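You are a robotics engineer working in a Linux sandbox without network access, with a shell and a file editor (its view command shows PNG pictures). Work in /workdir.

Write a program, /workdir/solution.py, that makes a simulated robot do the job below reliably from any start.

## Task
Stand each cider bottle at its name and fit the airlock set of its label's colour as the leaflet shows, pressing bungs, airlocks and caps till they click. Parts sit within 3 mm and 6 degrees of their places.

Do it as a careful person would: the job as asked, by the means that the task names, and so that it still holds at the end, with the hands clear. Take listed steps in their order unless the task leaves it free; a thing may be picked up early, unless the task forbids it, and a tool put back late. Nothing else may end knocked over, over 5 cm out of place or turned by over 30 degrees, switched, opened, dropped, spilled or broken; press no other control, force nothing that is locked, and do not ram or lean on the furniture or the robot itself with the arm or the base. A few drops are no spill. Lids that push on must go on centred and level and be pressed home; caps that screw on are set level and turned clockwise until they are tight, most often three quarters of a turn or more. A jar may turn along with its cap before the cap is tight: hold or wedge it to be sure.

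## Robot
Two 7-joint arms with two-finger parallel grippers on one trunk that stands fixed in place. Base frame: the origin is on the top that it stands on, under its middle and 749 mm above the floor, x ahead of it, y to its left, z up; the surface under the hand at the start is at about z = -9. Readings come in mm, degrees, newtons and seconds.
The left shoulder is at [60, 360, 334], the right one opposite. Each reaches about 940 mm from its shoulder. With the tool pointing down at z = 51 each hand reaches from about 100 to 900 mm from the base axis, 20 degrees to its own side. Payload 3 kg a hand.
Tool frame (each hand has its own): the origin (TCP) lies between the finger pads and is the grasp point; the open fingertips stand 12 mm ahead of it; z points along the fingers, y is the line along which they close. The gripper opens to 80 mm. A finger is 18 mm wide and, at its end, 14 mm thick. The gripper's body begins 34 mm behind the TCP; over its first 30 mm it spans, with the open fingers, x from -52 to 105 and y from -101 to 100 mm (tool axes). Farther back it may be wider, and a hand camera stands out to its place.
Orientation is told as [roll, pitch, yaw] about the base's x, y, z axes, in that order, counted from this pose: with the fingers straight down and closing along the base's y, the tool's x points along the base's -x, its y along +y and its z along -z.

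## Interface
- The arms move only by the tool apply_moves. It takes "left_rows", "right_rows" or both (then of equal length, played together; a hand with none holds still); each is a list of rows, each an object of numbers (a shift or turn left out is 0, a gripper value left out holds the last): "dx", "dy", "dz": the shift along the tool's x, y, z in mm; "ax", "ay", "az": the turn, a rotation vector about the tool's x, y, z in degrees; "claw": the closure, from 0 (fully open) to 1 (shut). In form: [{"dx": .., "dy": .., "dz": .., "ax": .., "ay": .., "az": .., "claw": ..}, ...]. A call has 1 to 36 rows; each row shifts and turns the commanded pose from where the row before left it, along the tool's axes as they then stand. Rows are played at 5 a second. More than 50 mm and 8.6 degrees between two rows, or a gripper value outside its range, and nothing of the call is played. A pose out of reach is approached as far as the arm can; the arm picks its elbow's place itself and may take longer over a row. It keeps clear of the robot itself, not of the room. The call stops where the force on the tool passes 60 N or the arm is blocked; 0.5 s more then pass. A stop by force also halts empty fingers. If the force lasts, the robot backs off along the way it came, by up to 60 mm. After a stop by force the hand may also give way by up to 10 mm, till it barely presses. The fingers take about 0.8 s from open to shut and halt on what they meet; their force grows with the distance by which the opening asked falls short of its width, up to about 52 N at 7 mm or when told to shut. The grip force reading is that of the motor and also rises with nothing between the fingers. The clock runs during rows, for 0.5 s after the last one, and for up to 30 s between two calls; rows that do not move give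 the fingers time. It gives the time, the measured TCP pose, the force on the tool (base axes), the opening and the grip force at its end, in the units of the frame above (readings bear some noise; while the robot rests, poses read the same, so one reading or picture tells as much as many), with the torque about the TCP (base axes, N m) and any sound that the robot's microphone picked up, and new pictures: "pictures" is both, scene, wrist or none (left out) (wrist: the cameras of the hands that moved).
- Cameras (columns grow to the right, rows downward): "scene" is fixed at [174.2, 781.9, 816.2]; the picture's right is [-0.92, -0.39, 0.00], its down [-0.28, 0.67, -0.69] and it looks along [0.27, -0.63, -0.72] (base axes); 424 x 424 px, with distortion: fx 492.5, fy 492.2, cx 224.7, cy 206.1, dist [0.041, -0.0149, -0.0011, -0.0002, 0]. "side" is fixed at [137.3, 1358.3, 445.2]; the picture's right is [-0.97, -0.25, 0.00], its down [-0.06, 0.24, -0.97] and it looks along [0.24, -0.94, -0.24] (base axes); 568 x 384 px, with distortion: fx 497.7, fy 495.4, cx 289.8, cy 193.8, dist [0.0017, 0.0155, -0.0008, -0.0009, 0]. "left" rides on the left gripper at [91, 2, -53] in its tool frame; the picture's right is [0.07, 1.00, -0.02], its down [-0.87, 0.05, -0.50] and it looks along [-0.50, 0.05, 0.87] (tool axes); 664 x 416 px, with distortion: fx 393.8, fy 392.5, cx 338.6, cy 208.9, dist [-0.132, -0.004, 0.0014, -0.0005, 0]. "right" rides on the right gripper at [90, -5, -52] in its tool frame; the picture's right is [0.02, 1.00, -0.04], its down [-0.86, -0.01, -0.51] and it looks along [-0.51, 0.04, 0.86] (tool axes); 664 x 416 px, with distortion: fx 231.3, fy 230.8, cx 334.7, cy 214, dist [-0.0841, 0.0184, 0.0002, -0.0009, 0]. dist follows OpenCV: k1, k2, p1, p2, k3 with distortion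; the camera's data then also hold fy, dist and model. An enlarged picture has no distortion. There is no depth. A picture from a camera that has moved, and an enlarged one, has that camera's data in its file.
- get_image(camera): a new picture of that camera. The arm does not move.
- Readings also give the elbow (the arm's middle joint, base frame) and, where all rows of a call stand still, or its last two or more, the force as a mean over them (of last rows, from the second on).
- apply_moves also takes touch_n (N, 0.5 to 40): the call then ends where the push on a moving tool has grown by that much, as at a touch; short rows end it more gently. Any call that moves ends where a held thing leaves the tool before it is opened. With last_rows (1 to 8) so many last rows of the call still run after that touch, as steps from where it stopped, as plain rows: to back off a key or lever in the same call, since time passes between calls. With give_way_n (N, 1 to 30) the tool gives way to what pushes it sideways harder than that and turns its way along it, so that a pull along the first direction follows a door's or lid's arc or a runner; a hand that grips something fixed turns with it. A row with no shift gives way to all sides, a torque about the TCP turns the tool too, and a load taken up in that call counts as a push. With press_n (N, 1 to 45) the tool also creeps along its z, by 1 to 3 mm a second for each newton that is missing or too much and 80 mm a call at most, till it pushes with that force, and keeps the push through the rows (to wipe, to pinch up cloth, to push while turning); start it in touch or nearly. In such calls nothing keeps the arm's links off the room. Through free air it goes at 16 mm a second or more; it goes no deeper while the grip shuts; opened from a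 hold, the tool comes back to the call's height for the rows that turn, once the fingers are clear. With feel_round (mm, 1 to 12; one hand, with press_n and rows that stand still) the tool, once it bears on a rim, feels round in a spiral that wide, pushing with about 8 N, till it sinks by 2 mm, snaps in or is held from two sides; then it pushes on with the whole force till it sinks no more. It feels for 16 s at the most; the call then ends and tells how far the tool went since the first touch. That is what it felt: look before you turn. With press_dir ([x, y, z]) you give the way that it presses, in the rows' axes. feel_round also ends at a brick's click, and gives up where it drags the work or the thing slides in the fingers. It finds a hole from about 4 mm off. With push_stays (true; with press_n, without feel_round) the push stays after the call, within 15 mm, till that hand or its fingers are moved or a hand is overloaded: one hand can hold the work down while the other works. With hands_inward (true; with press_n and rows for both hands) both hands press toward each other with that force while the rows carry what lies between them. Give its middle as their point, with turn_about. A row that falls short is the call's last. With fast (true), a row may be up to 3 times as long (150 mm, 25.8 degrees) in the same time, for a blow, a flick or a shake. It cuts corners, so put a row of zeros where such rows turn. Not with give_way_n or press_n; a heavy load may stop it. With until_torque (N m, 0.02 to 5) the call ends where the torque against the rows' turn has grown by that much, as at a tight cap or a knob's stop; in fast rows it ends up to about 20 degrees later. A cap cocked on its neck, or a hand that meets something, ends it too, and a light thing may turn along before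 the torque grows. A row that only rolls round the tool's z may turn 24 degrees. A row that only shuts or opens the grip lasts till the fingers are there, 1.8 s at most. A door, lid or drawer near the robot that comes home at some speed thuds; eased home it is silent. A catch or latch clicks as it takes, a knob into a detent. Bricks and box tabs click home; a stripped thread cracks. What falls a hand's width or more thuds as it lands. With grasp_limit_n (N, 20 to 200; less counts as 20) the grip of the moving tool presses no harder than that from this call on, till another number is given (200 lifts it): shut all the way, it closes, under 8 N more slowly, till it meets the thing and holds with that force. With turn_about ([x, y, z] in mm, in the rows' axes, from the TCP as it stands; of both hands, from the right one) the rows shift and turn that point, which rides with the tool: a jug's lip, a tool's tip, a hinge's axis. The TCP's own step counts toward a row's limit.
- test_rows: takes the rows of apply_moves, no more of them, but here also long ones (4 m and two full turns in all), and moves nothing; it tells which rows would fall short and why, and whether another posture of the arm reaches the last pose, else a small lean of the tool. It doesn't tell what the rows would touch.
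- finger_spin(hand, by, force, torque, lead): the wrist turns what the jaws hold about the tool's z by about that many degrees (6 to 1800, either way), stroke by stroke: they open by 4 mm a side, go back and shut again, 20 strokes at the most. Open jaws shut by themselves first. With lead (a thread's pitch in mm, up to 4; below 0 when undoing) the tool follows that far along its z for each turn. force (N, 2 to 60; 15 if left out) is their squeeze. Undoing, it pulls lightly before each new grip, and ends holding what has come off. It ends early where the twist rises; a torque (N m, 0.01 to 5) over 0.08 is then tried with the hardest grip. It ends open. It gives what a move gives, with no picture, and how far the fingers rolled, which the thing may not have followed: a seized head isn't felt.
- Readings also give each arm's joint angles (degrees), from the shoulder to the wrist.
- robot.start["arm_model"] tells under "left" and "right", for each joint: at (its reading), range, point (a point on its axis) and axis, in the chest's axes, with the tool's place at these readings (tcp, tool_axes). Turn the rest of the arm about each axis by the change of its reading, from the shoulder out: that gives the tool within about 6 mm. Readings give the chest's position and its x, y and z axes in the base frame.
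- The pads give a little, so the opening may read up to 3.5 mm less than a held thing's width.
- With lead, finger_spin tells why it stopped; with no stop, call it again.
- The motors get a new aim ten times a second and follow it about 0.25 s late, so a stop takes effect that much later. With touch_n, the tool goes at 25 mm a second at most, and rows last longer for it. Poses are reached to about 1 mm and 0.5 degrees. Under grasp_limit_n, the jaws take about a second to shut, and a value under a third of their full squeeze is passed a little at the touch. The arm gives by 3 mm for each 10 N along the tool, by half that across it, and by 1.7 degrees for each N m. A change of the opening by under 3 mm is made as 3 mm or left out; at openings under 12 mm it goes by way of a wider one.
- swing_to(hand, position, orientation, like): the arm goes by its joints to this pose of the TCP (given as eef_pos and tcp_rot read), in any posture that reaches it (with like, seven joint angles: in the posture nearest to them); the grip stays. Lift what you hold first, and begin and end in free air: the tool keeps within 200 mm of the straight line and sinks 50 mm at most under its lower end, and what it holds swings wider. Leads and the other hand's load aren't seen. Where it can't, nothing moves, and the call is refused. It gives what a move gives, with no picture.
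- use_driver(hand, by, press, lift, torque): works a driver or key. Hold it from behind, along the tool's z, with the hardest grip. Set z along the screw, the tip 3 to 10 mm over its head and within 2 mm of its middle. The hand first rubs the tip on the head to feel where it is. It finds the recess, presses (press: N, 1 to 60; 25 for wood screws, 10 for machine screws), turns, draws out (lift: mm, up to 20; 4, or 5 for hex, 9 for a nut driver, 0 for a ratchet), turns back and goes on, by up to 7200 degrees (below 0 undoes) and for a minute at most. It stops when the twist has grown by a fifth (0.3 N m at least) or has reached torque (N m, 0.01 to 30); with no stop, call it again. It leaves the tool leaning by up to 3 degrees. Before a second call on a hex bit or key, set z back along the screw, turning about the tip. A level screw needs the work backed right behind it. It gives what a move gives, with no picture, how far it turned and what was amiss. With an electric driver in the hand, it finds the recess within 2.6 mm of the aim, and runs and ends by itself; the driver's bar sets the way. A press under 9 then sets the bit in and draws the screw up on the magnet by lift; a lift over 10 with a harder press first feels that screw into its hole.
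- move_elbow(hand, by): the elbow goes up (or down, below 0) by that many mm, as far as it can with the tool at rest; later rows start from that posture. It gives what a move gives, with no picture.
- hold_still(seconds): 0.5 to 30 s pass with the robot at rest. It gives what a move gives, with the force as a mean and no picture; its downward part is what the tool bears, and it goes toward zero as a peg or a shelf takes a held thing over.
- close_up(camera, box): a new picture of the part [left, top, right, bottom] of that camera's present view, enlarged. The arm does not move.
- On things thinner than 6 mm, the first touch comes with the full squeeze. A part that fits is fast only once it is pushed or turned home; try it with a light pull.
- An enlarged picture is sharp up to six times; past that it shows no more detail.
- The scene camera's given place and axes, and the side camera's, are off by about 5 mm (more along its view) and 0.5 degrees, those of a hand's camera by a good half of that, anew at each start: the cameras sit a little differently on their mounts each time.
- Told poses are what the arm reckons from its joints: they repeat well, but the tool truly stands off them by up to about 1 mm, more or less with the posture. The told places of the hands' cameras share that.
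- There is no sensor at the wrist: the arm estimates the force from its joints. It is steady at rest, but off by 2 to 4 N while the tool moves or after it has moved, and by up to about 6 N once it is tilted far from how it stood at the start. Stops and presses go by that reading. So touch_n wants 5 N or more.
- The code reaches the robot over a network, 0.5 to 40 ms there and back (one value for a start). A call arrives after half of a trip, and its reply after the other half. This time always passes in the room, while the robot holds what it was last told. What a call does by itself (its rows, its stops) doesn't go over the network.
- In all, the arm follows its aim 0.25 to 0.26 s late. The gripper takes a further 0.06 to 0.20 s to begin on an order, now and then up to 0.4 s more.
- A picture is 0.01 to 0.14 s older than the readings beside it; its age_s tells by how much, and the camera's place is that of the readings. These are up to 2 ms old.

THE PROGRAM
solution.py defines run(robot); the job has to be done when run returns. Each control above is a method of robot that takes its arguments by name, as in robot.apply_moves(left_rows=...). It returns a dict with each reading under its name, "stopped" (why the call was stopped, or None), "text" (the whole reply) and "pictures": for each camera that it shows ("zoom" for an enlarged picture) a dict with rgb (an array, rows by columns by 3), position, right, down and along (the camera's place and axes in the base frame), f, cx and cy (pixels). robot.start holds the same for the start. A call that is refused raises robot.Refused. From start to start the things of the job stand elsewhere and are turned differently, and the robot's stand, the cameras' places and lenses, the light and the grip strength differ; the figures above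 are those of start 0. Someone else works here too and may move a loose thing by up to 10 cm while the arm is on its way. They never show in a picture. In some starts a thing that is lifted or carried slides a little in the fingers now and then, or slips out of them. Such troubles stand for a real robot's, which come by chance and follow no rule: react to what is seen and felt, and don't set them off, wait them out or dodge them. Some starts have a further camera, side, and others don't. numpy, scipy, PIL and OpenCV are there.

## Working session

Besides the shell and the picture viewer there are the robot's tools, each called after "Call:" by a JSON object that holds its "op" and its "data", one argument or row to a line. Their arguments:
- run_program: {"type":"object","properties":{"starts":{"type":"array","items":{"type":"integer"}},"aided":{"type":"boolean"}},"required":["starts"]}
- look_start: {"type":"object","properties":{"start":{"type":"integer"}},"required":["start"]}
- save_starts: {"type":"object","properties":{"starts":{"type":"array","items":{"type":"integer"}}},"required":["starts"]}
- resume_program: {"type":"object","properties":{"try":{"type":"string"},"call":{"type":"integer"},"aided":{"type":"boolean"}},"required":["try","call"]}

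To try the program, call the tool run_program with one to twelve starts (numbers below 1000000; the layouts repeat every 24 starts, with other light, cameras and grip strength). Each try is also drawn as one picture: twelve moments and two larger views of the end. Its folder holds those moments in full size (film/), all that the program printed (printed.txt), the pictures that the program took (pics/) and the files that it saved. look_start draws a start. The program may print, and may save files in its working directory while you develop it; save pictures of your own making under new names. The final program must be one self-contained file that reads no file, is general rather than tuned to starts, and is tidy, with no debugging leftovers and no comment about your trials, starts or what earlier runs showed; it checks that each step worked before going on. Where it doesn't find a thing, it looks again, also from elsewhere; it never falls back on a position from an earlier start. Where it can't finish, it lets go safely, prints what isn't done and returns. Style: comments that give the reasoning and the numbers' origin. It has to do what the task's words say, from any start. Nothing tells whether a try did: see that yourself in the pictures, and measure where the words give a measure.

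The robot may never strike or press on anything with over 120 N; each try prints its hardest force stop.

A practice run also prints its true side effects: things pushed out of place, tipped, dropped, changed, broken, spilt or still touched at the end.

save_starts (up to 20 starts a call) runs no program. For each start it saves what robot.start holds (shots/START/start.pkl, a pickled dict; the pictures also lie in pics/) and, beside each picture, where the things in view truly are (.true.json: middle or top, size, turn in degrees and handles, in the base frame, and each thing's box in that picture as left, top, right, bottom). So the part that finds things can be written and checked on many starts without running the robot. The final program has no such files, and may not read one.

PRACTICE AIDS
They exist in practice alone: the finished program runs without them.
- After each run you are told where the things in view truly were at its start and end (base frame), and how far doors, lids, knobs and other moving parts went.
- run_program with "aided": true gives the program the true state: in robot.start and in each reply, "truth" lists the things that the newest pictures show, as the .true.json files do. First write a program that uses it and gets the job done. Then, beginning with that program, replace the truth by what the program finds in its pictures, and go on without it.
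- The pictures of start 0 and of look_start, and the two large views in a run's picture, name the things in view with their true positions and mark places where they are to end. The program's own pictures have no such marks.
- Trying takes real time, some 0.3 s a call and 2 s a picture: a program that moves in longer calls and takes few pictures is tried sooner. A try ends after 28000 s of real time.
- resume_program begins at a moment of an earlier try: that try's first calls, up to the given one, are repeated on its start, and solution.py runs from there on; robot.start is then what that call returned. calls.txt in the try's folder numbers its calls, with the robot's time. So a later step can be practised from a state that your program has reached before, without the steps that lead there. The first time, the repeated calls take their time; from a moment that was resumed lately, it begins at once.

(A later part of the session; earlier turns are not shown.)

Call:
{"op": "run_program", "data": {
  "starts": [7020,7021,7022,7023,7024,7025,7026,7027,7028,7029,7030,7031]
}}

```text
start 7020: the program ran to its end; ended at 1227 s after 1019 calls; force stops 0; side effects: none; picture: runs/055_start7020/film.png
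truly, at the start (base frame, mm): bottle caddy middle [212.0, -101.0, 12.0], turned -3.0 degrees; apple cider bottle middle [183.0, 233.0, 68.0], turned 38.0 degrees; airlock bell middle [280.0, -249.0, 13.0], turned -35.0 degrees; pear cider bottle middle [448.0, 11.0, 68.0], turned 107.0 degrees; airlock bell middle [424.0, -73.0, 13.0], turned 146.0 degrees; cherry cider bottle middle [193.0, 81.0, 68.0], turned 32.0 degrees; airlock bell middle [352.0, -289.0, 13.0], turned -26.0 degrees; green bung middle [48.0, -498.0, 9.0], turned -51.0 degrees; green airlock middle [371.0, -614.0, 13.0], turned -61.0 degrees; green airlock cap middle [361.0, -396.0, 3.0], turned -83.0 degrees; yellow bung middle [215.0, -402.0, 9.0], turned 130.0 degrees; yellow airlock middle [492.0, -398.0, 44.0], turned 1.0 degrees; yellow airlock cap middle [284.0, -626.0, 3.0], turned 103.0 degrees; red bung middle [363.0, -489.0, 9.0], turned 27.0 degrees; red airlock middle [460.0, -467.0, 13.0], turned -158.0 degrees; red airlock cap middle [60.0, -606.0, 3.0], turned -129.0 degrees
truly, at the end (base frame, mm): bottle caddy middle [212.0, -101.0, 12.0], turned -3.0 degrees; apple cider bottle middle [118.0, -98.0, 76.0], turned 118.0 degrees; airlock bell middle [211.0, -101.0, 186.0], turned 163.0 degrees; pear cider bottle middle [214.0, -101.0, 76.0], turned 137.0 degrees; airlock bell middle [307.0, -107.0, 186.0], turned 86.0 degrees; cherry cider bottle middle [308.0, -107.0, 76.0], turned 22.0 degrees; airlock bell middle [117.0, -99.0, 186.0], turned -95.0 degrees; green bung middle [118.0, -98.0, 146.0], turned 120.0 degrees; green airlock middle [118.0, -98.0, 177.0], turned 90.0 degrees; green airlock cap middle [118.0, -98.0, 214.0], turned 96.0 degrees; yellow bung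 middle [214.0, -101.0, 146.0], turned 53.0 degrees; yellow airlock middle [214.0, -101.0, 177.0], turned 42.0 degrees; yellow airlock cap middle [214.0, -101.0, 214.0], turned -147.0 degrees; red bung middle [308.0, -107.0, 146.0], turned 107.0 degrees; red airlock middle [308.0, -107.0, 177.0], turned 59.0 degrees; red airlock cap middle [308.0, -107.0, 214.0], turned 1.0 degrees
Setback with the red airlock: the red airlock is not where it was.
Apple: done.
Pear: done.
Cherry: done.

start 7021: the program ran to its end; ended at 1093 s after 904 calls; force stops 0; side effects: none; picture: runs/055_start7021/film.png
truly, at the start (base frame, mm): bottle caddy middle [206.0, 92.0, 14.0], turned -86.0 degrees; apple cider bottle middle [195.0, 409.0, 72.0], turned 77.0 degrees; airlock bell middle [349.0, 221.0, 15.0], turned -112.0 degrees; pear cider bottle middle [390.0, 336.0, 72.0], turned -109.0 degrees; airlock bell middle [352.0, -49.0, 15.0], turned -151.0 degrees; cherry cider bottle middle [282.0, 529.0, 72.0], turned -48.0 degrees; airlock bell middle [499.0, 155.0, 15.0], turned 179.0 degrees; green bung middle [375.0, 171.0, 11.0], turned 74.0 degrees; green airlock middle [472.0, -317.0, 14.0], turned -84.0 degrees; green airlock cap middle [190.0, -233.0, 4.0], turned 104.0 degrees; yellow bung middle [108.0, -71.0, 11.0], turned -172.0 degrees; yellow airlock middle [536.0, -15.0, 14.0], turned 110.0 degrees; yellow airlock cap middle [336.0, -253.0, 4.0], turned -15.0 degrees; red bung middle [196.0, -141.0, 11.0], turned 63.0 degrees; red airlock middle [442.0, -86.0, 47.0], turned 40.0 degrees; red airlock cap middle [367.0, -162.0, 4.0], turned -54.0 degrees
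truly, at the end (base frame, mm): bottle caddy middle [206.0, 92.0, 14.0], turned -86.0 degrees; apple cider bottle middle [199.0, 189.0, 79.0], turned 97.0 degrees; airlock bell middle [213.0, -7.0, 194.0], turned -142.0 degrees; pear cider bottle middle [207.0, 93.0, 79.0], turned 81.0 degrees; airlock bell middle [206.0, 93.0, 194.0], turned 159.0 degrees; cherry cider bottle middle [213.0, -6.0, 79.0], turned -138.0 degrees; airlock bell middle [200.0, 189.0, 194.0], turned -139.0 degrees; green bung middle [199.0, 189.0, 152.0], turned 86.0 degrees; green airlock middle [199.0, 189.0, 184.0], turned -19.0 degrees; green airlock cap middle [199.0, 189.0, 222.0], turned 14.0 degrees; yellow bung middle [207.0, 93.0, 152.0], turned -142.0 degrees; yellow airlock middle [207.0, 93.0, 184.0], turned 0.0 degrees; yellow airlock cap middle [207.0, 93.0, 222.0], turned -68.0 degrees; red bung middle [213.0, -6.0, 152.0], turned 143.0 degrees; red airlock middle [213.0, -6.0, 184.0], turned -30.0 degrees; red airlock cap middle [213.0, -6.0, 222.0], turned 105.0 degrees
Apple: done.
Pear: done.
Cherry: done.

start 7022: the program ran to its end; ended at 973 s after 797 calls; force stops 0; side effects: none; picture: runs/055_start7022/film.png
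truly, at the start (base frame, mm): bottle caddy middle [406.0, 122.0, 13.0], turned 86.0 degrees; apple cider bottle middle [195.0, 301.0, 71.0], turned -128.0 degrees; airlock bell middle [474.0, -14.0, 14.0], turned -7.0 degrees; pear cider bottle middle [511.0, 425.0, 71.0], turned -133.0 degrees; airlock bell middle [208.0, 59.0, 14.0], turned -60.0 degrees; cherry cider bottle middle [412.0, 374.0, 71.0], turned 103.0 degrees; airlock bell middle [536.0, 47.0, 14.0], turned -92.0 degrees; green bung middle [183.0, -57.0, 10.0], turned -81.0 degrees; green airlock middle [445.0, -327.0, 14.0], turned -128.0 degrees; green airlock cap middle [169.0, -158.0, 3.0], turned -101.0 degrees; yellow bung middle [317.0, -36.0, 10.0], turned 77.0 degrees; yellow airlock middle [499.0, -112.0, 14.0], turned 32.0 degrees; yellow airlock cap middle [268.0, -326.0, 3.0], turned -112.0 degrees; red bung middle [253.0, -159.0, 10.0], turned -62.0 degrees; red airlock middle [537.0, -203.0, 14.0], turned -17.0 degrees; red airlock cap middle [231.0, -77.0, 3.0], turned 96.0 degrees
truly, at the end (base frame, mm): bottle caddy middle [406.0, 122.0, 13.0], turned 86.0 degrees; apple cider bottle middle [400.0, 25.0, 78.0], turned -128.0 degrees; airlock bell middle [412.0, 219.0, 193.0], turned 23.0 degrees; pear cider bottle middle [405.0, 122.0, 78.0], turned 178.0 degrees; airlock bell middle [404.0, 124.0, 193.0], turned -59.0 degrees; cherry cider bottle middle [412.0, 218.0, 78.0], turned 163.0 degrees; airlock bell middle [399.0, 25.0, 193.0], turned -139.0 degrees; green bung middle [400.0, 25.0, 151.0], turned 83.0 degrees; green airlock middle [400.0, 25.0, 183.0], turned -22.0 degrees; green airlock cap middle [400.0, 25.0, 221.0], turned -90.0 degrees; yellow bung middle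 [405.0, 122.0, 151.0], turned -155.0 degrees; yellow airlock middle [405.0, 122.0, 183.0], turned -9.0 degrees; yellow airlock cap middle [405.0, 122.0, 221.0], turned 158.0 degrees; red bung middle [412.0, 218.0, 151.0], turned -173.0 degrees; red airlock middle [412.0, 218.0, 183.0], turned 52.0 degrees; red airlock cap middle [412.0, 218.0, 221.0], turned 27.0 degrees
Apple: done.
Pear: done.
Cherry: done.

start 7023: the program ran to its end; ended at 953 s after 781 calls; force stops 0; side effects: none; picture: runs/055_start7023/film.png
truly, at the start (base frame, mm): bottle caddy middle [220.0, 130.0, 14.0], turned 81.0 degrees; apple cider bottle middle [319.0, 376.0, 69.0], turned 158.0 degrees; airlock bell middle [330.0, -5.0, 15.0], turned 35.0 degrees; pear cider bottle middle [501.0, 283.0, 69.0], turned 75.0 degrees; airlock bell middle [391.0, -47.0, 15.0], turned -46.0 degrees; cherry cider bottle middle [396.0, 476.0, 69.0], turned 113.0 degrees; airlock bell middle [53.0, -90.0, 15.0], turned 92.0 degrees; green bung middle [304.0, 98.0, 11.0], turned -112.0 degrees; green airlock middle [324.0, -220.0, 15.0], turned -169.0 degrees; green airlock cap middle [155.0, -160.0, 5.0], turned -20.0 degrees; yellow bung middle [287.0, -96.0, 11.0], turned -83.0 degrees; yellow airlock middle [369.0, -124.0, 15.0], turned -120.0 degrees; yellow airlock cap middle [260.0, -268.0, 5.0], turned -64.0 degrees; red bung middle [484.0, 130.0, 11.0], turned 16.0 degrees; red airlock middle [477.0, -130.0, 14.0], turned -24.0 degrees; red airlock cap middle [275.0, -175.0, 5.0], turned -102.0 degrees
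truly, at the end (base frame, mm): bottle caddy middle [220.0, 131.0, 14.0], turned 81.0 degrees; apple cider bottle middle [203.0, 38.0, 76.0], turned -124.0 degrees; airlock bell middle [219.0, 133.0, 185.0], turned 25.0 degrees; pear cider bottle middle [220.0, 132.0, 76.0], turned -165.0 degrees; airlock bell middle [203.0, 36.0, 185.0], turned -123.0 degrees; cherry cider bottle middle [235.0, 222.0, 76.0], turned 44.0 degrees; airlock bell middle [235.0, 222.0, 185.0], turned 98.0 degrees; green bung middle [203.0, 38.0, 145.0], turned -64.0 degrees; green airlock middle [203.0, 38.0, 176.0], turned -52.0 degrees; green airlock cap middle [203.0, 38.0, 212.0], turned -101.0 degrees; yellow bung middle [220.0, 132.0, 145.0], turned -90.0 degrees; yellow airlock middle [220.0, 132.0, 176.0], turned -53.0 degrees; yellow airlock cap middle [220.0, 132.0, 212.0], turned -154.0 degrees; red bung middle [235.0, 222.0, 145.0], turned -4.0 degrees; red airlock middle [235.0, 222.0, 176.0], turned 12.0 degrees; red airlock cap middle [235.0, 222.0, 212.0], turned -173.0 degrees
Setback with the green bung: the green bung is not where it was.
Apple: done.
Pear: done.
Cherry: done.

start 7024: the program ran to its end; ended at 969 s after 787 calls; force stops 0; side effects: none; picture: runs/055_start7024/film.png
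truly, at the start (base frame, mm): bottle caddy middle [207.0, 107.0, 7.0], turned -103.0 degrees; apple cider bottle middle [338.0, 412.0, 65.0], turned -79.0 degrees; airlock bell middle [359.0, 168.0, 8.0], turned -92.0 degrees; pear cider bottle middle [506.0, 547.0, 65.0], turned -72.0 degrees; airlock bell middle [195.0, -142.0, 8.0], turned 172.0 degrees; cherry cider bottle middle [512.0, 303.0, 65.0], turned -116.0 degrees; airlock bell middle [140.0, -79.0, 8.0], turned -144.0 degrees; green bung middle [374.0, 340.0, 5.0], turned 149.0 degrees; green airlock middle [538.0, -202.0, 8.0], turned -73.0 degrees; green airlock cap middle [197.0, -248.0, -2.0], turned -131.0 degrees; yellow bung middle [313.0, 20.0, 5.0], turned -106.0 degrees; yellow airlock middle [434.0, -13.0, 8.0], turned -64.0 degrees; yellow airlock cap middle [33.0, -178.0, -2.0], turned -111.0 degrees; red bung middle [357.0, -18.0, 5.0], turned 5.0 degrees; red airlock middle [452.0, -221.0, 8.0], turned 52.0 degrees; red airlock cap middle [273.0, -198.0, -2.0], turned -129.0 degrees
truly, at the end (base frame, mm): bottle caddy middle [207.0, 108.0, 7.0], turned -103.0 degrees; apple cider bottle middle [229.0, 204.0, 73.0], turned -18.0 degrees; airlock bell middle [208.0, 109.0, 187.0], turned 126.0 degrees; pear cider bottle middle [208.0, 107.0, 73.0], turned -133.0 degrees; airlock bell middle [229.0, 204.0, 187.0], turned 150.0 degrees; cherry cider bottle middle [184.0, 13.0, 73.0], turned -155.0 degrees; airlock bell middle [184.0, 11.0, 187.0], turned -123.0 degrees; green bung middle [229.0, 204.0, 145.0], turned 167.0 degrees; green airlock middle [229.0, 204.0, 177.0], turned 10.0 degrees; green airlock cap middle [229.0, 204.0, 216.0], turned 128.0 degrees; yellow bung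 middle [208.0, 107.0, 145.0], turned -105.0 degrees; yellow airlock middle [208.0, 107.0, 177.0], turned 20.0 degrees; yellow airlock cap middle [208.0, 107.0, 216.0], turned 134.0 degrees; red bung middle [184.0, 13.0, 145.0], turned 15.0 degrees; red airlock middle [184.0, 13.0, 177.0], turned -61.0 degrees; red airlock cap middle [184.0, 13.0, 216.0], turned -169.0 degrees
Apple: done.
Pear: done.
Cherry: done.

start 7025: the program ran to its end; ended at 1305 s after 1061 calls; force stops 0; side effects: none; picture: runs/055_start7025/film.png
truly, at the start (base frame, mm): bottle caddy middle [266.0, 173.0, 8.0], turned -127.0 degrees; apple cider bottle middle [316.0, 399.0, 63.0], turned -144.0 degrees; airlock bell middle [233.0, -48.0, 9.0], turned 96.0 degrees; pear cider bottle middle [448.0, 302.0, 63.0], turned -69.0 degrees; airlock bell middle [204.0, 377.0, 9.0], turned 54.0 degrees; cherry cider bottle middle [360.0, 520.0, 63.0], turned 18.0 degrees; airlock bell middle [184.0, 4.0, 9.0], turned -84.0 degrees; green bung middle [249.0, -94.0, 5.0], turned -121.0 degrees; green airlock middle [366.0, -148.0, 39.0], turned -53.0 degrees; green airlock cap middle [105.0, -200.0, -2.0], turned -154.0 degrees; yellow bung middle [471.0, -150.0, 5.0], turned 35.0 degrees; yellow airlock middle [436.0, -23.0, 8.0], turned -39.0 degrees; yellow airlock cap middle [223.0, -177.0, -2.0], turned -91.0 degrees; red bung middle [520.0, 531.0, 5.0], turned -5.0 degrees; red airlock middle [344.0, -206.0, 39.0], turned 28.0 degrees; red airlock cap middle [211.0, -238.0, -2.0], turned 59.0 degrees
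truly, at the end (base frame, mm): bottle caddy middle [266.0, 174.0, 8.0], turned -127.0 degrees; apple cider bottle middle [321.0, 250.0, 70.0], turned -114.0 degrees; airlock bell middle [266.0, 176.0, 180.0], turned 126.0 degrees; pear cider bottle middle [265.0, 175.0, 70.0], turned -79.0 degrees; airlock bell middle [211.0, 99.0, 180.0], turned -62.0 degrees; cherry cider bottle middle [210.0, 99.0, 70.0], turned -74.0 degrees; airlock bell middle [320.0, 251.0, 180.0], turned 2.0 degrees; green bung middle [321.0, 250.0, 140.0], turned 164.0 degrees; green airlock middle [321.0, 250.0, 171.0], turned -64.0 degrees; green airlock cap middle [321.0, 250.0, 207.0], turned 158.0 degrees; yellow bung middle [265.0, 175.0, 140.0], turned 15.0 degrees; yellow airlock middle [265.0, 175.0, 171.0], turned -52.0 degrees; yellow airlock cap middle [265.0, 175.0, 207.0], turned 120.0 degrees; red bung middle [210.0, 99.0, 140.0], turned -60.0 degrees; red airlock middle [210.0, 99.0, 171.0], turned 8.0 degrees; red airlock cap middle [210.0, 99.0, 207.0], turned -40.0 degrees
Apple: done.
Pear: done.
Cherry: done.

start 7026: the program ran to its end; ended at 1130 s after 923 calls; force stops 0; side effects: none; picture: runs/055_start7026/film.png
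truly, at the start (base frame, mm): bottle caddy middle [265.0, -223.0, 14.0], turned -46.0 degrees; apple cider bottle middle [256.0, 66.0, 73.0], turned 54.0 degrees; airlock bell middle [433.0, -221.0, 15.0], turned 165.0 degrees; pear cider bottle middle [209.0, 168.0, 73.0], turned -71.0 degrees; airlock bell middle [310.0, -416.0, 15.0], turned 12.0 degrees; cherry cider bottle middle [404.0, 162.0, 73.0], turned 73.0 degrees; airlock bell middle [415.0, -158.0, 15.0], turned 118.0 degrees; green bung middle [265.0, -395.0, 11.0], turned -73.0 degrees; green airlock middle [685.0, -394.0, 15.0], turned -3.0 degrees; green airlock cap middle [214.0, -598.0, 4.0], turned -4.0 degrees; yellow bung middle [260.0, -497.0, 11.0], turned -88.0 degrees; yellow airlock middle [511.0, -339.0, 15.0], turned 42.0 degrees; yellow airlock cap middle [356.0, -545.0, 4.0], turned -20.0 degrees; red bung middle [395.0, -4.0, 11.0], turned -94.0 degrees; red airlock middle [600.0, -450.0, 15.0], turned 111.0 degrees; red airlock cap middle [375.0, -387.0, 4.0], turned 45.0 degrees
truly, at the end (base frame, mm): bottle caddy middle [265.0, -223.0, 14.0], turned -46.0 degrees; apple cider bottle middle [195.0, -151.0, 81.0], turned 99.0 degrees; airlock bell middle [194.0, -152.0, 198.0], turned 166.0 degrees; pear cider bottle middle [266.0, -223.0, 81.0], turned -21.0 degrees; airlock bell middle [264.0, -224.0, 198.0], turned 71.0 degrees; cherry cider bottle middle [333.0, -296.0, 81.0], turned -87.0 degrees; airlock bell middle [332.0, -297.0, 198.0], turned 62.0 degrees; green bung middle [195.0, -151.0, 155.0], turned 53.0 degrees; green airlock middle [195.0, -151.0, 188.0], turned -111.0 degrees; green airlock cap middle [195.0, -151.0, 228.0], turned 106.0 degrees; yellow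 bung middle [266.0, -223.0, 155.0], turned -29.0 degrees; yellow airlock middle [266.0, -223.0, 188.0], turned 0.0 degrees; yellow airlock cap middle [266.0, -223.0, 228.0], turned 41.0 degrees; red bung middle [333.0, -296.0, 155.0], turned 149.0 degrees; red airlock middle [333.0, -296.0, 188.0], turned -159.0 degrees; red airlock cap middle [333.0, -296.0, 228.0], turned 108.0 degrees
Setback with the green bottle: the green bottle is not in the fingers.
Apple: done.
Pear: done.
Cherry: done.

start 7027: the program ran to its end; ended at 1161 s after 943 calls; force stops 0; side effects: none; picture: runs/055_start7027/film.png
truly, at the start (base frame, mm): bottle caddy middle [222.0, 122.0, 9.0], turned 77.0 degrees; apple cider bottle middle [246.0, 387.0, 68.0], turned -155.0 degrees; airlock bell middle [123.0, -174.0, 10.0], turned 176.0 degrees; pear cider bottle middle [401.0, 307.0, 68.0], turned 170.0 degrees; airlock bell middle [436.0, 363.0, 10.0], turned 67.0 degrees; cherry cider bottle middle [302.0, 504.0, 68.0], turned -136.0 degrees; airlock bell middle [486.0, 419.0, 10.0], turned 144.0 degrees; green bung middle [318.0, 125.0, 7.0], turned -86.0 degrees; green airlock middle [344.0, -221.0, 10.0], turned -170.0 degrees; green airlock cap middle [117.0, -242.0, 0.0], turned 64.0 degrees; yellow bung middle [109.0, -38.0, 7.0], turned 74.0 degrees; yellow airlock middle [479.0, -17.0, 43.0], turned 135.0 degrees; yellow airlock cap middle [210.0, -186.0, 0.0], turned 137.0 degrees; red bung middle [257.0, -83.0, 7.0], turned -25.0 degrees; red airlock middle [371.0, -53.0, 10.0], turned 77.0 degrees; red airlock cap middle [388.0, -284.0, 0.0], turned 129.0 degrees
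truly, at the end (base frame, mm): bottle caddy middle [223.0, 123.0, 9.0], turned 77.0 degrees; apple cider bottle middle [200.0, 29.0, 75.0], turned -95.0 degrees; airlock bell middle [246.0, 219.0, 191.0], turned 123.0 degrees; pear cider bottle middle [222.0, 124.0, 75.0], turned -69.0 degrees; airlock bell middle [202.0, 28.0, 191.0], turned 12.0 degrees; cherry cider bottle middle [246.0, 219.0, 75.0], turned 160.0 degrees; airlock bell middle [222.0, 123.0, 191.0], turned 93.0 degrees; green bung middle [200.0, 29.0, 149.0], turned -41.0 degrees; green airlock middle [200.0, 29.0, 181.0], turned 33.0 degrees; green airlock cap middle [200.0, 29.0, 221.0], turned 55.0 degrees; yellow bung middle [222.0, 124.0, 149.0], turned 166.0 degrees; yellow airlock middle [222.0, 124.0, 181.0], turned 85.0 degrees; yellow airlock cap middle [222.0, 124.0, 220.0], turned 97.0 degrees; red bung middle [246.0, 219.0, 149.0], turned -6.0 degrees; red airlock middle [246.0, 219.0, 181.0], turned 0.0 degrees; red airlock cap middle [246.0, 219.0, 220.0], turned 88.0 degrees
Setback with the green airlock: the arm did not get where it was sent.
Apple: done.
Pear: done.
Cherry: done.

start 7028: the program ran to its end; ended at 1033 s after 869 calls; force stops 0; side effects: none; picture: runs/055_start7028/film.png
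truly, at the start (base frame, mm): bottle caddy middle [392.0, 170.0, 15.0], turned 84.0 degrees; apple cider bottle middle [544.0, 388.0, 71.0], turned -67.0 degrees; airlock bell middle [457.0, 2.0, 16.0], turned -77.0 degrees; pear cider bottle middle [337.0, 559.0, 71.0], turned -9.0 degrees; airlock bell middle [77.0, -101.0, 16.0], turned 135.0 degrees; cherry cider bottle middle [276.0, 313.0, 71.0], turned 110.0 degrees; airlock bell middle [238.0, 53.0, 16.0], turned 103.0 degrees; green bung middle [291.0, 225.0, 12.0], turned -101.0 degrees; green airlock middle [310.0, -303.0, 15.0], turned -96.0 degrees; green airlock cap middle [327.0, -43.0, 5.0], turned 106.0 degrees; yellow bung middle [315.0, 381.0, 12.0], turned 56.0 degrees; yellow airlock middle [228.0, -124.0, 15.0], turned 81.0 degrees; yellow airlock cap middle [54.0, -158.0, 5.0], turned 39.0 degrees; red bung middle [234.0, -21.0, 12.0], turned -5.0 degrees; red airlock middle [322.0, -192.0, 15.0], turned 126.0 degrees; red airlock cap middle [179.0, -154.0, 5.0], turned -89.0 degrees
truly, at the end (base frame, mm): bottle caddy middle [392.0, 170.0, 15.0], turned 84.0 degrees; apple cider bottle middle [384.0, 75.0, 79.0], turned -126.0 degrees; airlock bell middle [392.0, 171.0, 190.0], turned 150.0 degrees; pear cider bottle middle [392.0, 170.0, 79.0], turned -68.0 degrees; airlock bell middle [402.0, 265.0, 190.0], turned -164.0 degrees; cherry cider bottle middle [401.0, 265.0, 79.0], turned 81.0 degrees; airlock bell middle [384.0, 74.0, 190.0], turned 79.0 degrees; green bung middle [384.0, 75.0, 149.0], turned -69.0 degrees; green airlock middle [384.0, 75.0, 181.0], turned -28.0 degrees; green airlock cap middle [384.0, 75.0, 218.0], turned 16.0 degrees; yellow airlock middle [392.0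, 170.0, 181.0], turned -10.0 degrees; yellow airlock cap middle [392.0, 170.0, 218.0], turned -50.0 degrees; red bung middle [401.0, 265.0, 149.0], turned 45.0 degrees; red airlock middle [401.0, 265.0, 181.0], turned 31.0 degrees; red airlock cap middle [401.0, 265.0, 218.0], turned 51.0 degrees
Apple: done.
Pear: done.
Cherry: done.

start 7029: the program ran to its end; ended at 1379 s after 1112 calls; force stops 0; side effects: none; picture: runs/055_start7029/film.png
truly, at the start (base frame, mm): bottle caddy middle [250.0, -55.0, 12.0], turned 180.0 degrees; apple cider bottle middle [481.0, 137.0, 70.0], turned 109.0 degrees; airlock bell middle [436.0, -86.0, 13.0], turned -147.0 degrees; pear cider bottle middle [220.0, 171.0, 70.0], turned -37.0 degrees; airlock bell middle [372.0, 168.0, 13.0], turned 98.0 degrees; cherry cider bottle middle [283.0, 326.0, 70.0], turned -135.0 degrees; airlock bell middle [230.0, -247.0, 13.0], turned -66.0 degrees; green bung middle [306.0, -177.0, 9.0], turned 74.0 degrees; green airlock middle [565.0, -367.0, 13.0], turned 59.0 degrees; green airlock cap middle [206.0, -494.0, 2.0], turned 19.0 degrees; yellow bung middle [218.0, -307.0, 9.0], turned 9.0 degrees; yellow airlock middle [309.0, -230.0, 13.0], turned 34.0 degrees; yellow airlock cap middle [355.0, -381.0, 2.0], turned 3.0 degrees; red bung middle [482.0, -24.0, 9.0], turned -120.0 degrees; red airlock middle [532.0, -192.0, 13.0], turned 87.0 degrees; red airlock cap middle [318.0, -328.0, 2.0], turned 143.0 degrees
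truly, at the end (base frame, mm): bottle caddy middle [249.0, 36.0, 12.0], turned 179.0 degrees; apple cider bottle middle [347.0, 35.0, 78.0], turned 179.0 degrees; airlock bell middle [152.0, 35.0, 194.0], turned -78.0 degrees; pear cider bottle middle [249.0, 36.0, 78.0], turned -7.0 degrees; airlock bell middle [347.0, 36.0, 194.0], turned -38.0 degrees; cherry cider bottle middle [151.0, 37.0, 78.0], turned -54.0 degrees; airlock bell middle [249.0, 36.0, 194.0], turned -156.0 degrees; green bung middle [347.0, 35.0, 151.0], turned 95.0 degrees; green airlock middle [347.0, 35.0, 184.0], turned 19.0 degrees; green airlock cap middle [347.0, 35.0, 222.0], turned 33.0 degrees; yellow bung middle [249.0, 36.0, 151.0], turned -61.0 degrees; yellow airlock middle [249.0, 36.0, 184.0], turned -51.0 degrees; yellow airlock cap middle [249.0, 36.0, 222.0], turned -128.0 degrees; red bung middle [151.0, 37.0, 151.0], turned 48.0 degrees; red airlock middle [151.0, 37.0, 184.0], turned -89.0 degrees; red airlock cap middle [151.0, 37.0, 222.0], turned -47.0 degrees
Looking round: the views of the caddy do not agree.
Setback with the green cap: the green cap is not at its seat.
Apple: done.
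Pear: done.
Cherry: done.

start 7030: the program ran to its end; ended at 1188 s after 972 calls; force stops 0; side effects: none; picture: runs/055_start7030/film.png
truly, at the start (base frame, mm): bottle caddy middle [271.0, 147.0, 6.0], turned -86.0 degrees; apple cider bottle middle [409.0, 420.0, 63.0], turned -39.0 degrees; airlock bell middle [363.0, -30.0, 7.0], turned 19.0 degrees; pear cider bottle middle [438.0, 251.0, 63.0], turned -100.0 degrees; airlock bell middle [159.0, 58.0, 7.0], turned -46.0 degrees; cherry cider bottle middle [318.0, 363.0, 63.0], turned -89.0 degrees; airlock bell middle [205.0, -45.0, 7.0], turned 53.0 degrees; green bung middle [365.0, 208.0, 3.0], turned 143.0 degrees; green airlock middle [550.0, -247.0, 7.0], turned -136.0 degrees; green airlock cap middle [352.0, -301.0, -3.0], turned -165.0 degrees; yellow bung middle [148.0, -145.0, 3.0], turned -119.0 degrees; yellow airlock middle [413.0, 97.0, 7.0], turned -51.0 degrees; yellow airlock cap middle [265.0, -151.0, -3.0], turned 37.0 degrees; red bung middle [231.0, 326.0, 3.0], turned -84.0 degrees; red airlock middle [521.0, -35.0, 7.0], turned 86.0 degrees; red airlock cap middle [284.0, -302.0, -3.0], turned 27.0 degrees
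truly, at the end (base frame, mm): bottle caddy middle [271.0, 148.0, 6.0], turned -86.0 degrees; apple cider bottle middle [264.0, 244.0, 70.0], turned 21.0 degrees; airlock bell middle [272.0, 148.0, 182.0], turned -76.0 degrees; pear cider bottle middle [271.0, 149.0, 70.0], turned -89.0 degrees; airlock bell middle [277.0, 54.0, 182.0], turned 34.0 degrees; cherry cider bottle middle [278.0, 52.0, 70.0], turned -17.0 degrees; airlock bell middle [263.0, 246.0, 182.0], turned -178.0 degrees; green bung middle [264.0, 244.0, 141.0], turned 82.0 degrees; green airlock middle [264.0, 244.0, 172.0], turned 31.0 degrees; green airlock cap middle [264.0, 244.0, 210.0], turned 164.0 degrees; yellow bung middle [271.0, 149.0, 141.0], turned -158.0 degrees; yellow airlock middle [271.0, 149.0, 172.0], turned 20.0 degrees; yellow airlock cap middle [271.0, 149.0, 210.0], turned 27.0 degrees; red bung middle [278.0, 52.0, 141.0], turned 30.0 degrees; red airlock middle [278.0, 52.0, 172.0], turned -29.0 degrees; red airlock cap middle [278.0, 52.0, 210.0], turned 98.0 degrees
Apple: done.
Pear: done.
Cherry: done.

start 7031: the program ran to its end; ended at 1097 s after 903 calls; force stops 0; side effects: none; picture: runs/055_start7031/film.png
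truly, at the start (base frame, mm): bottle caddy middle [319.0, 135.0, 6.0], turned -99.0 degrees; apple cider bottle middle [317.0, 506.0, 64.0], turned 123.0 degrees; airlock bell middle [335.0, -131.0, 7.0], turned 119.0 degrees; pear cider bottle middle [338.0, 345.0, 64.0], turned -83.0 degrees; airlock bell middle [503.0, 87.0, 7.0], turned -103.0 degrees; cherry cider bottle middle [171.0, 273.0, 64.0], turned 73.0 degrees; airlock bell middle [142.0, 40.0, 7.0], turned 14.0 degrees; green bung middle [103.0, -208.0, 3.0], turned -118.0 degrees; green airlock middle [278.0, -403.0, 7.0], turned 32.0 degrees; green airlock cap middle [328.0, -215.0, -4.0], turned -113.0 degrees; yellow bung middle [499.0, 251.0, 3.0], turned 30.0 degrees; yellow airlock middle [505.0, 3.0, 6.0], turned -59.0 degrees; yellow airlock cap middle [243.0, -315.0, -4.0], turned -109.0 degrees; red bung middle [488.0, -97.0, 3.0], turned -160.0 degrees; red airlock middle [241.0, -118.0, 7.0], turned -83.0 degrees; red airlock cap middle [169.0, -240.0, -4.0], turned -107.0 degrees
truly, at the end (base frame, mm): bottle caddy middle [320.0, 136.0, 6.0], turned -99.0 degrees; apple cider bottle middle [335.0, 232.0, 72.0], turned 83.0 degrees; airlock bell middle [320.0, 138.0, 186.0], turned 99.0 degrees; pear cider bottle middle [320.0, 137.0, 72.0], turned -82.0 degrees; airlock bell middle [335.0, 232.0, 186.0], turned -63.0 degrees; cherry cider bottle middle [305.0, 39.0, 72.0], turned 103.0 degrees; airlock bell middle [305.0, 37.0, 186.0], turned -12.0 degrees; green bung middle [335.0, 232.0, 144.0], turned 167.0 degrees; green airlock middle [335.0, 232.0, 176.0], turned -10.0 degrees; green airlock cap middle [335.0, 232.0, 215.0], turned 27.0 degrees; yellow bung middle [320.0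, 137.0, 144.0], turned 2.0 degrees; yellow airlock middle [320.0, 137.0, 176.0], turned 21.0 degrees; yellow airlock cap middle [320.0, 137.0, 215.0], turned -179.0 degrees; red bung middle [305.0, 39.0, 144.0], turned 152.0 degrees; red airlock middle [305.0, 39.0, 176.0], turned 17.0 degrees; red airlock cap middle [305.0, 39.0, 215.0], turned -177.0 degrees
Setback with the red airlock: the red airlock is not in the fingers.
Setback with the yellow airlock: the yellow airlock is not in the fingers.
Apple: done.
Pear: done.
Cherry: done.
```

```bash
cd /workdir && cmp solution.py data/final_v4.py && echo same && wc -l solution.py && grep -nE "truth|open\(|pickle|imwrite|np\.save|np\.load" solution.py | head
```

```text
same
2214 solution.py
1362:    def open(self, width):
1802:            hand.open(0)
1974:            hand.open(station.opening)
2016:        hand.open(grip_width(load) + 11)
2020:        hand.open(width - 10)
```

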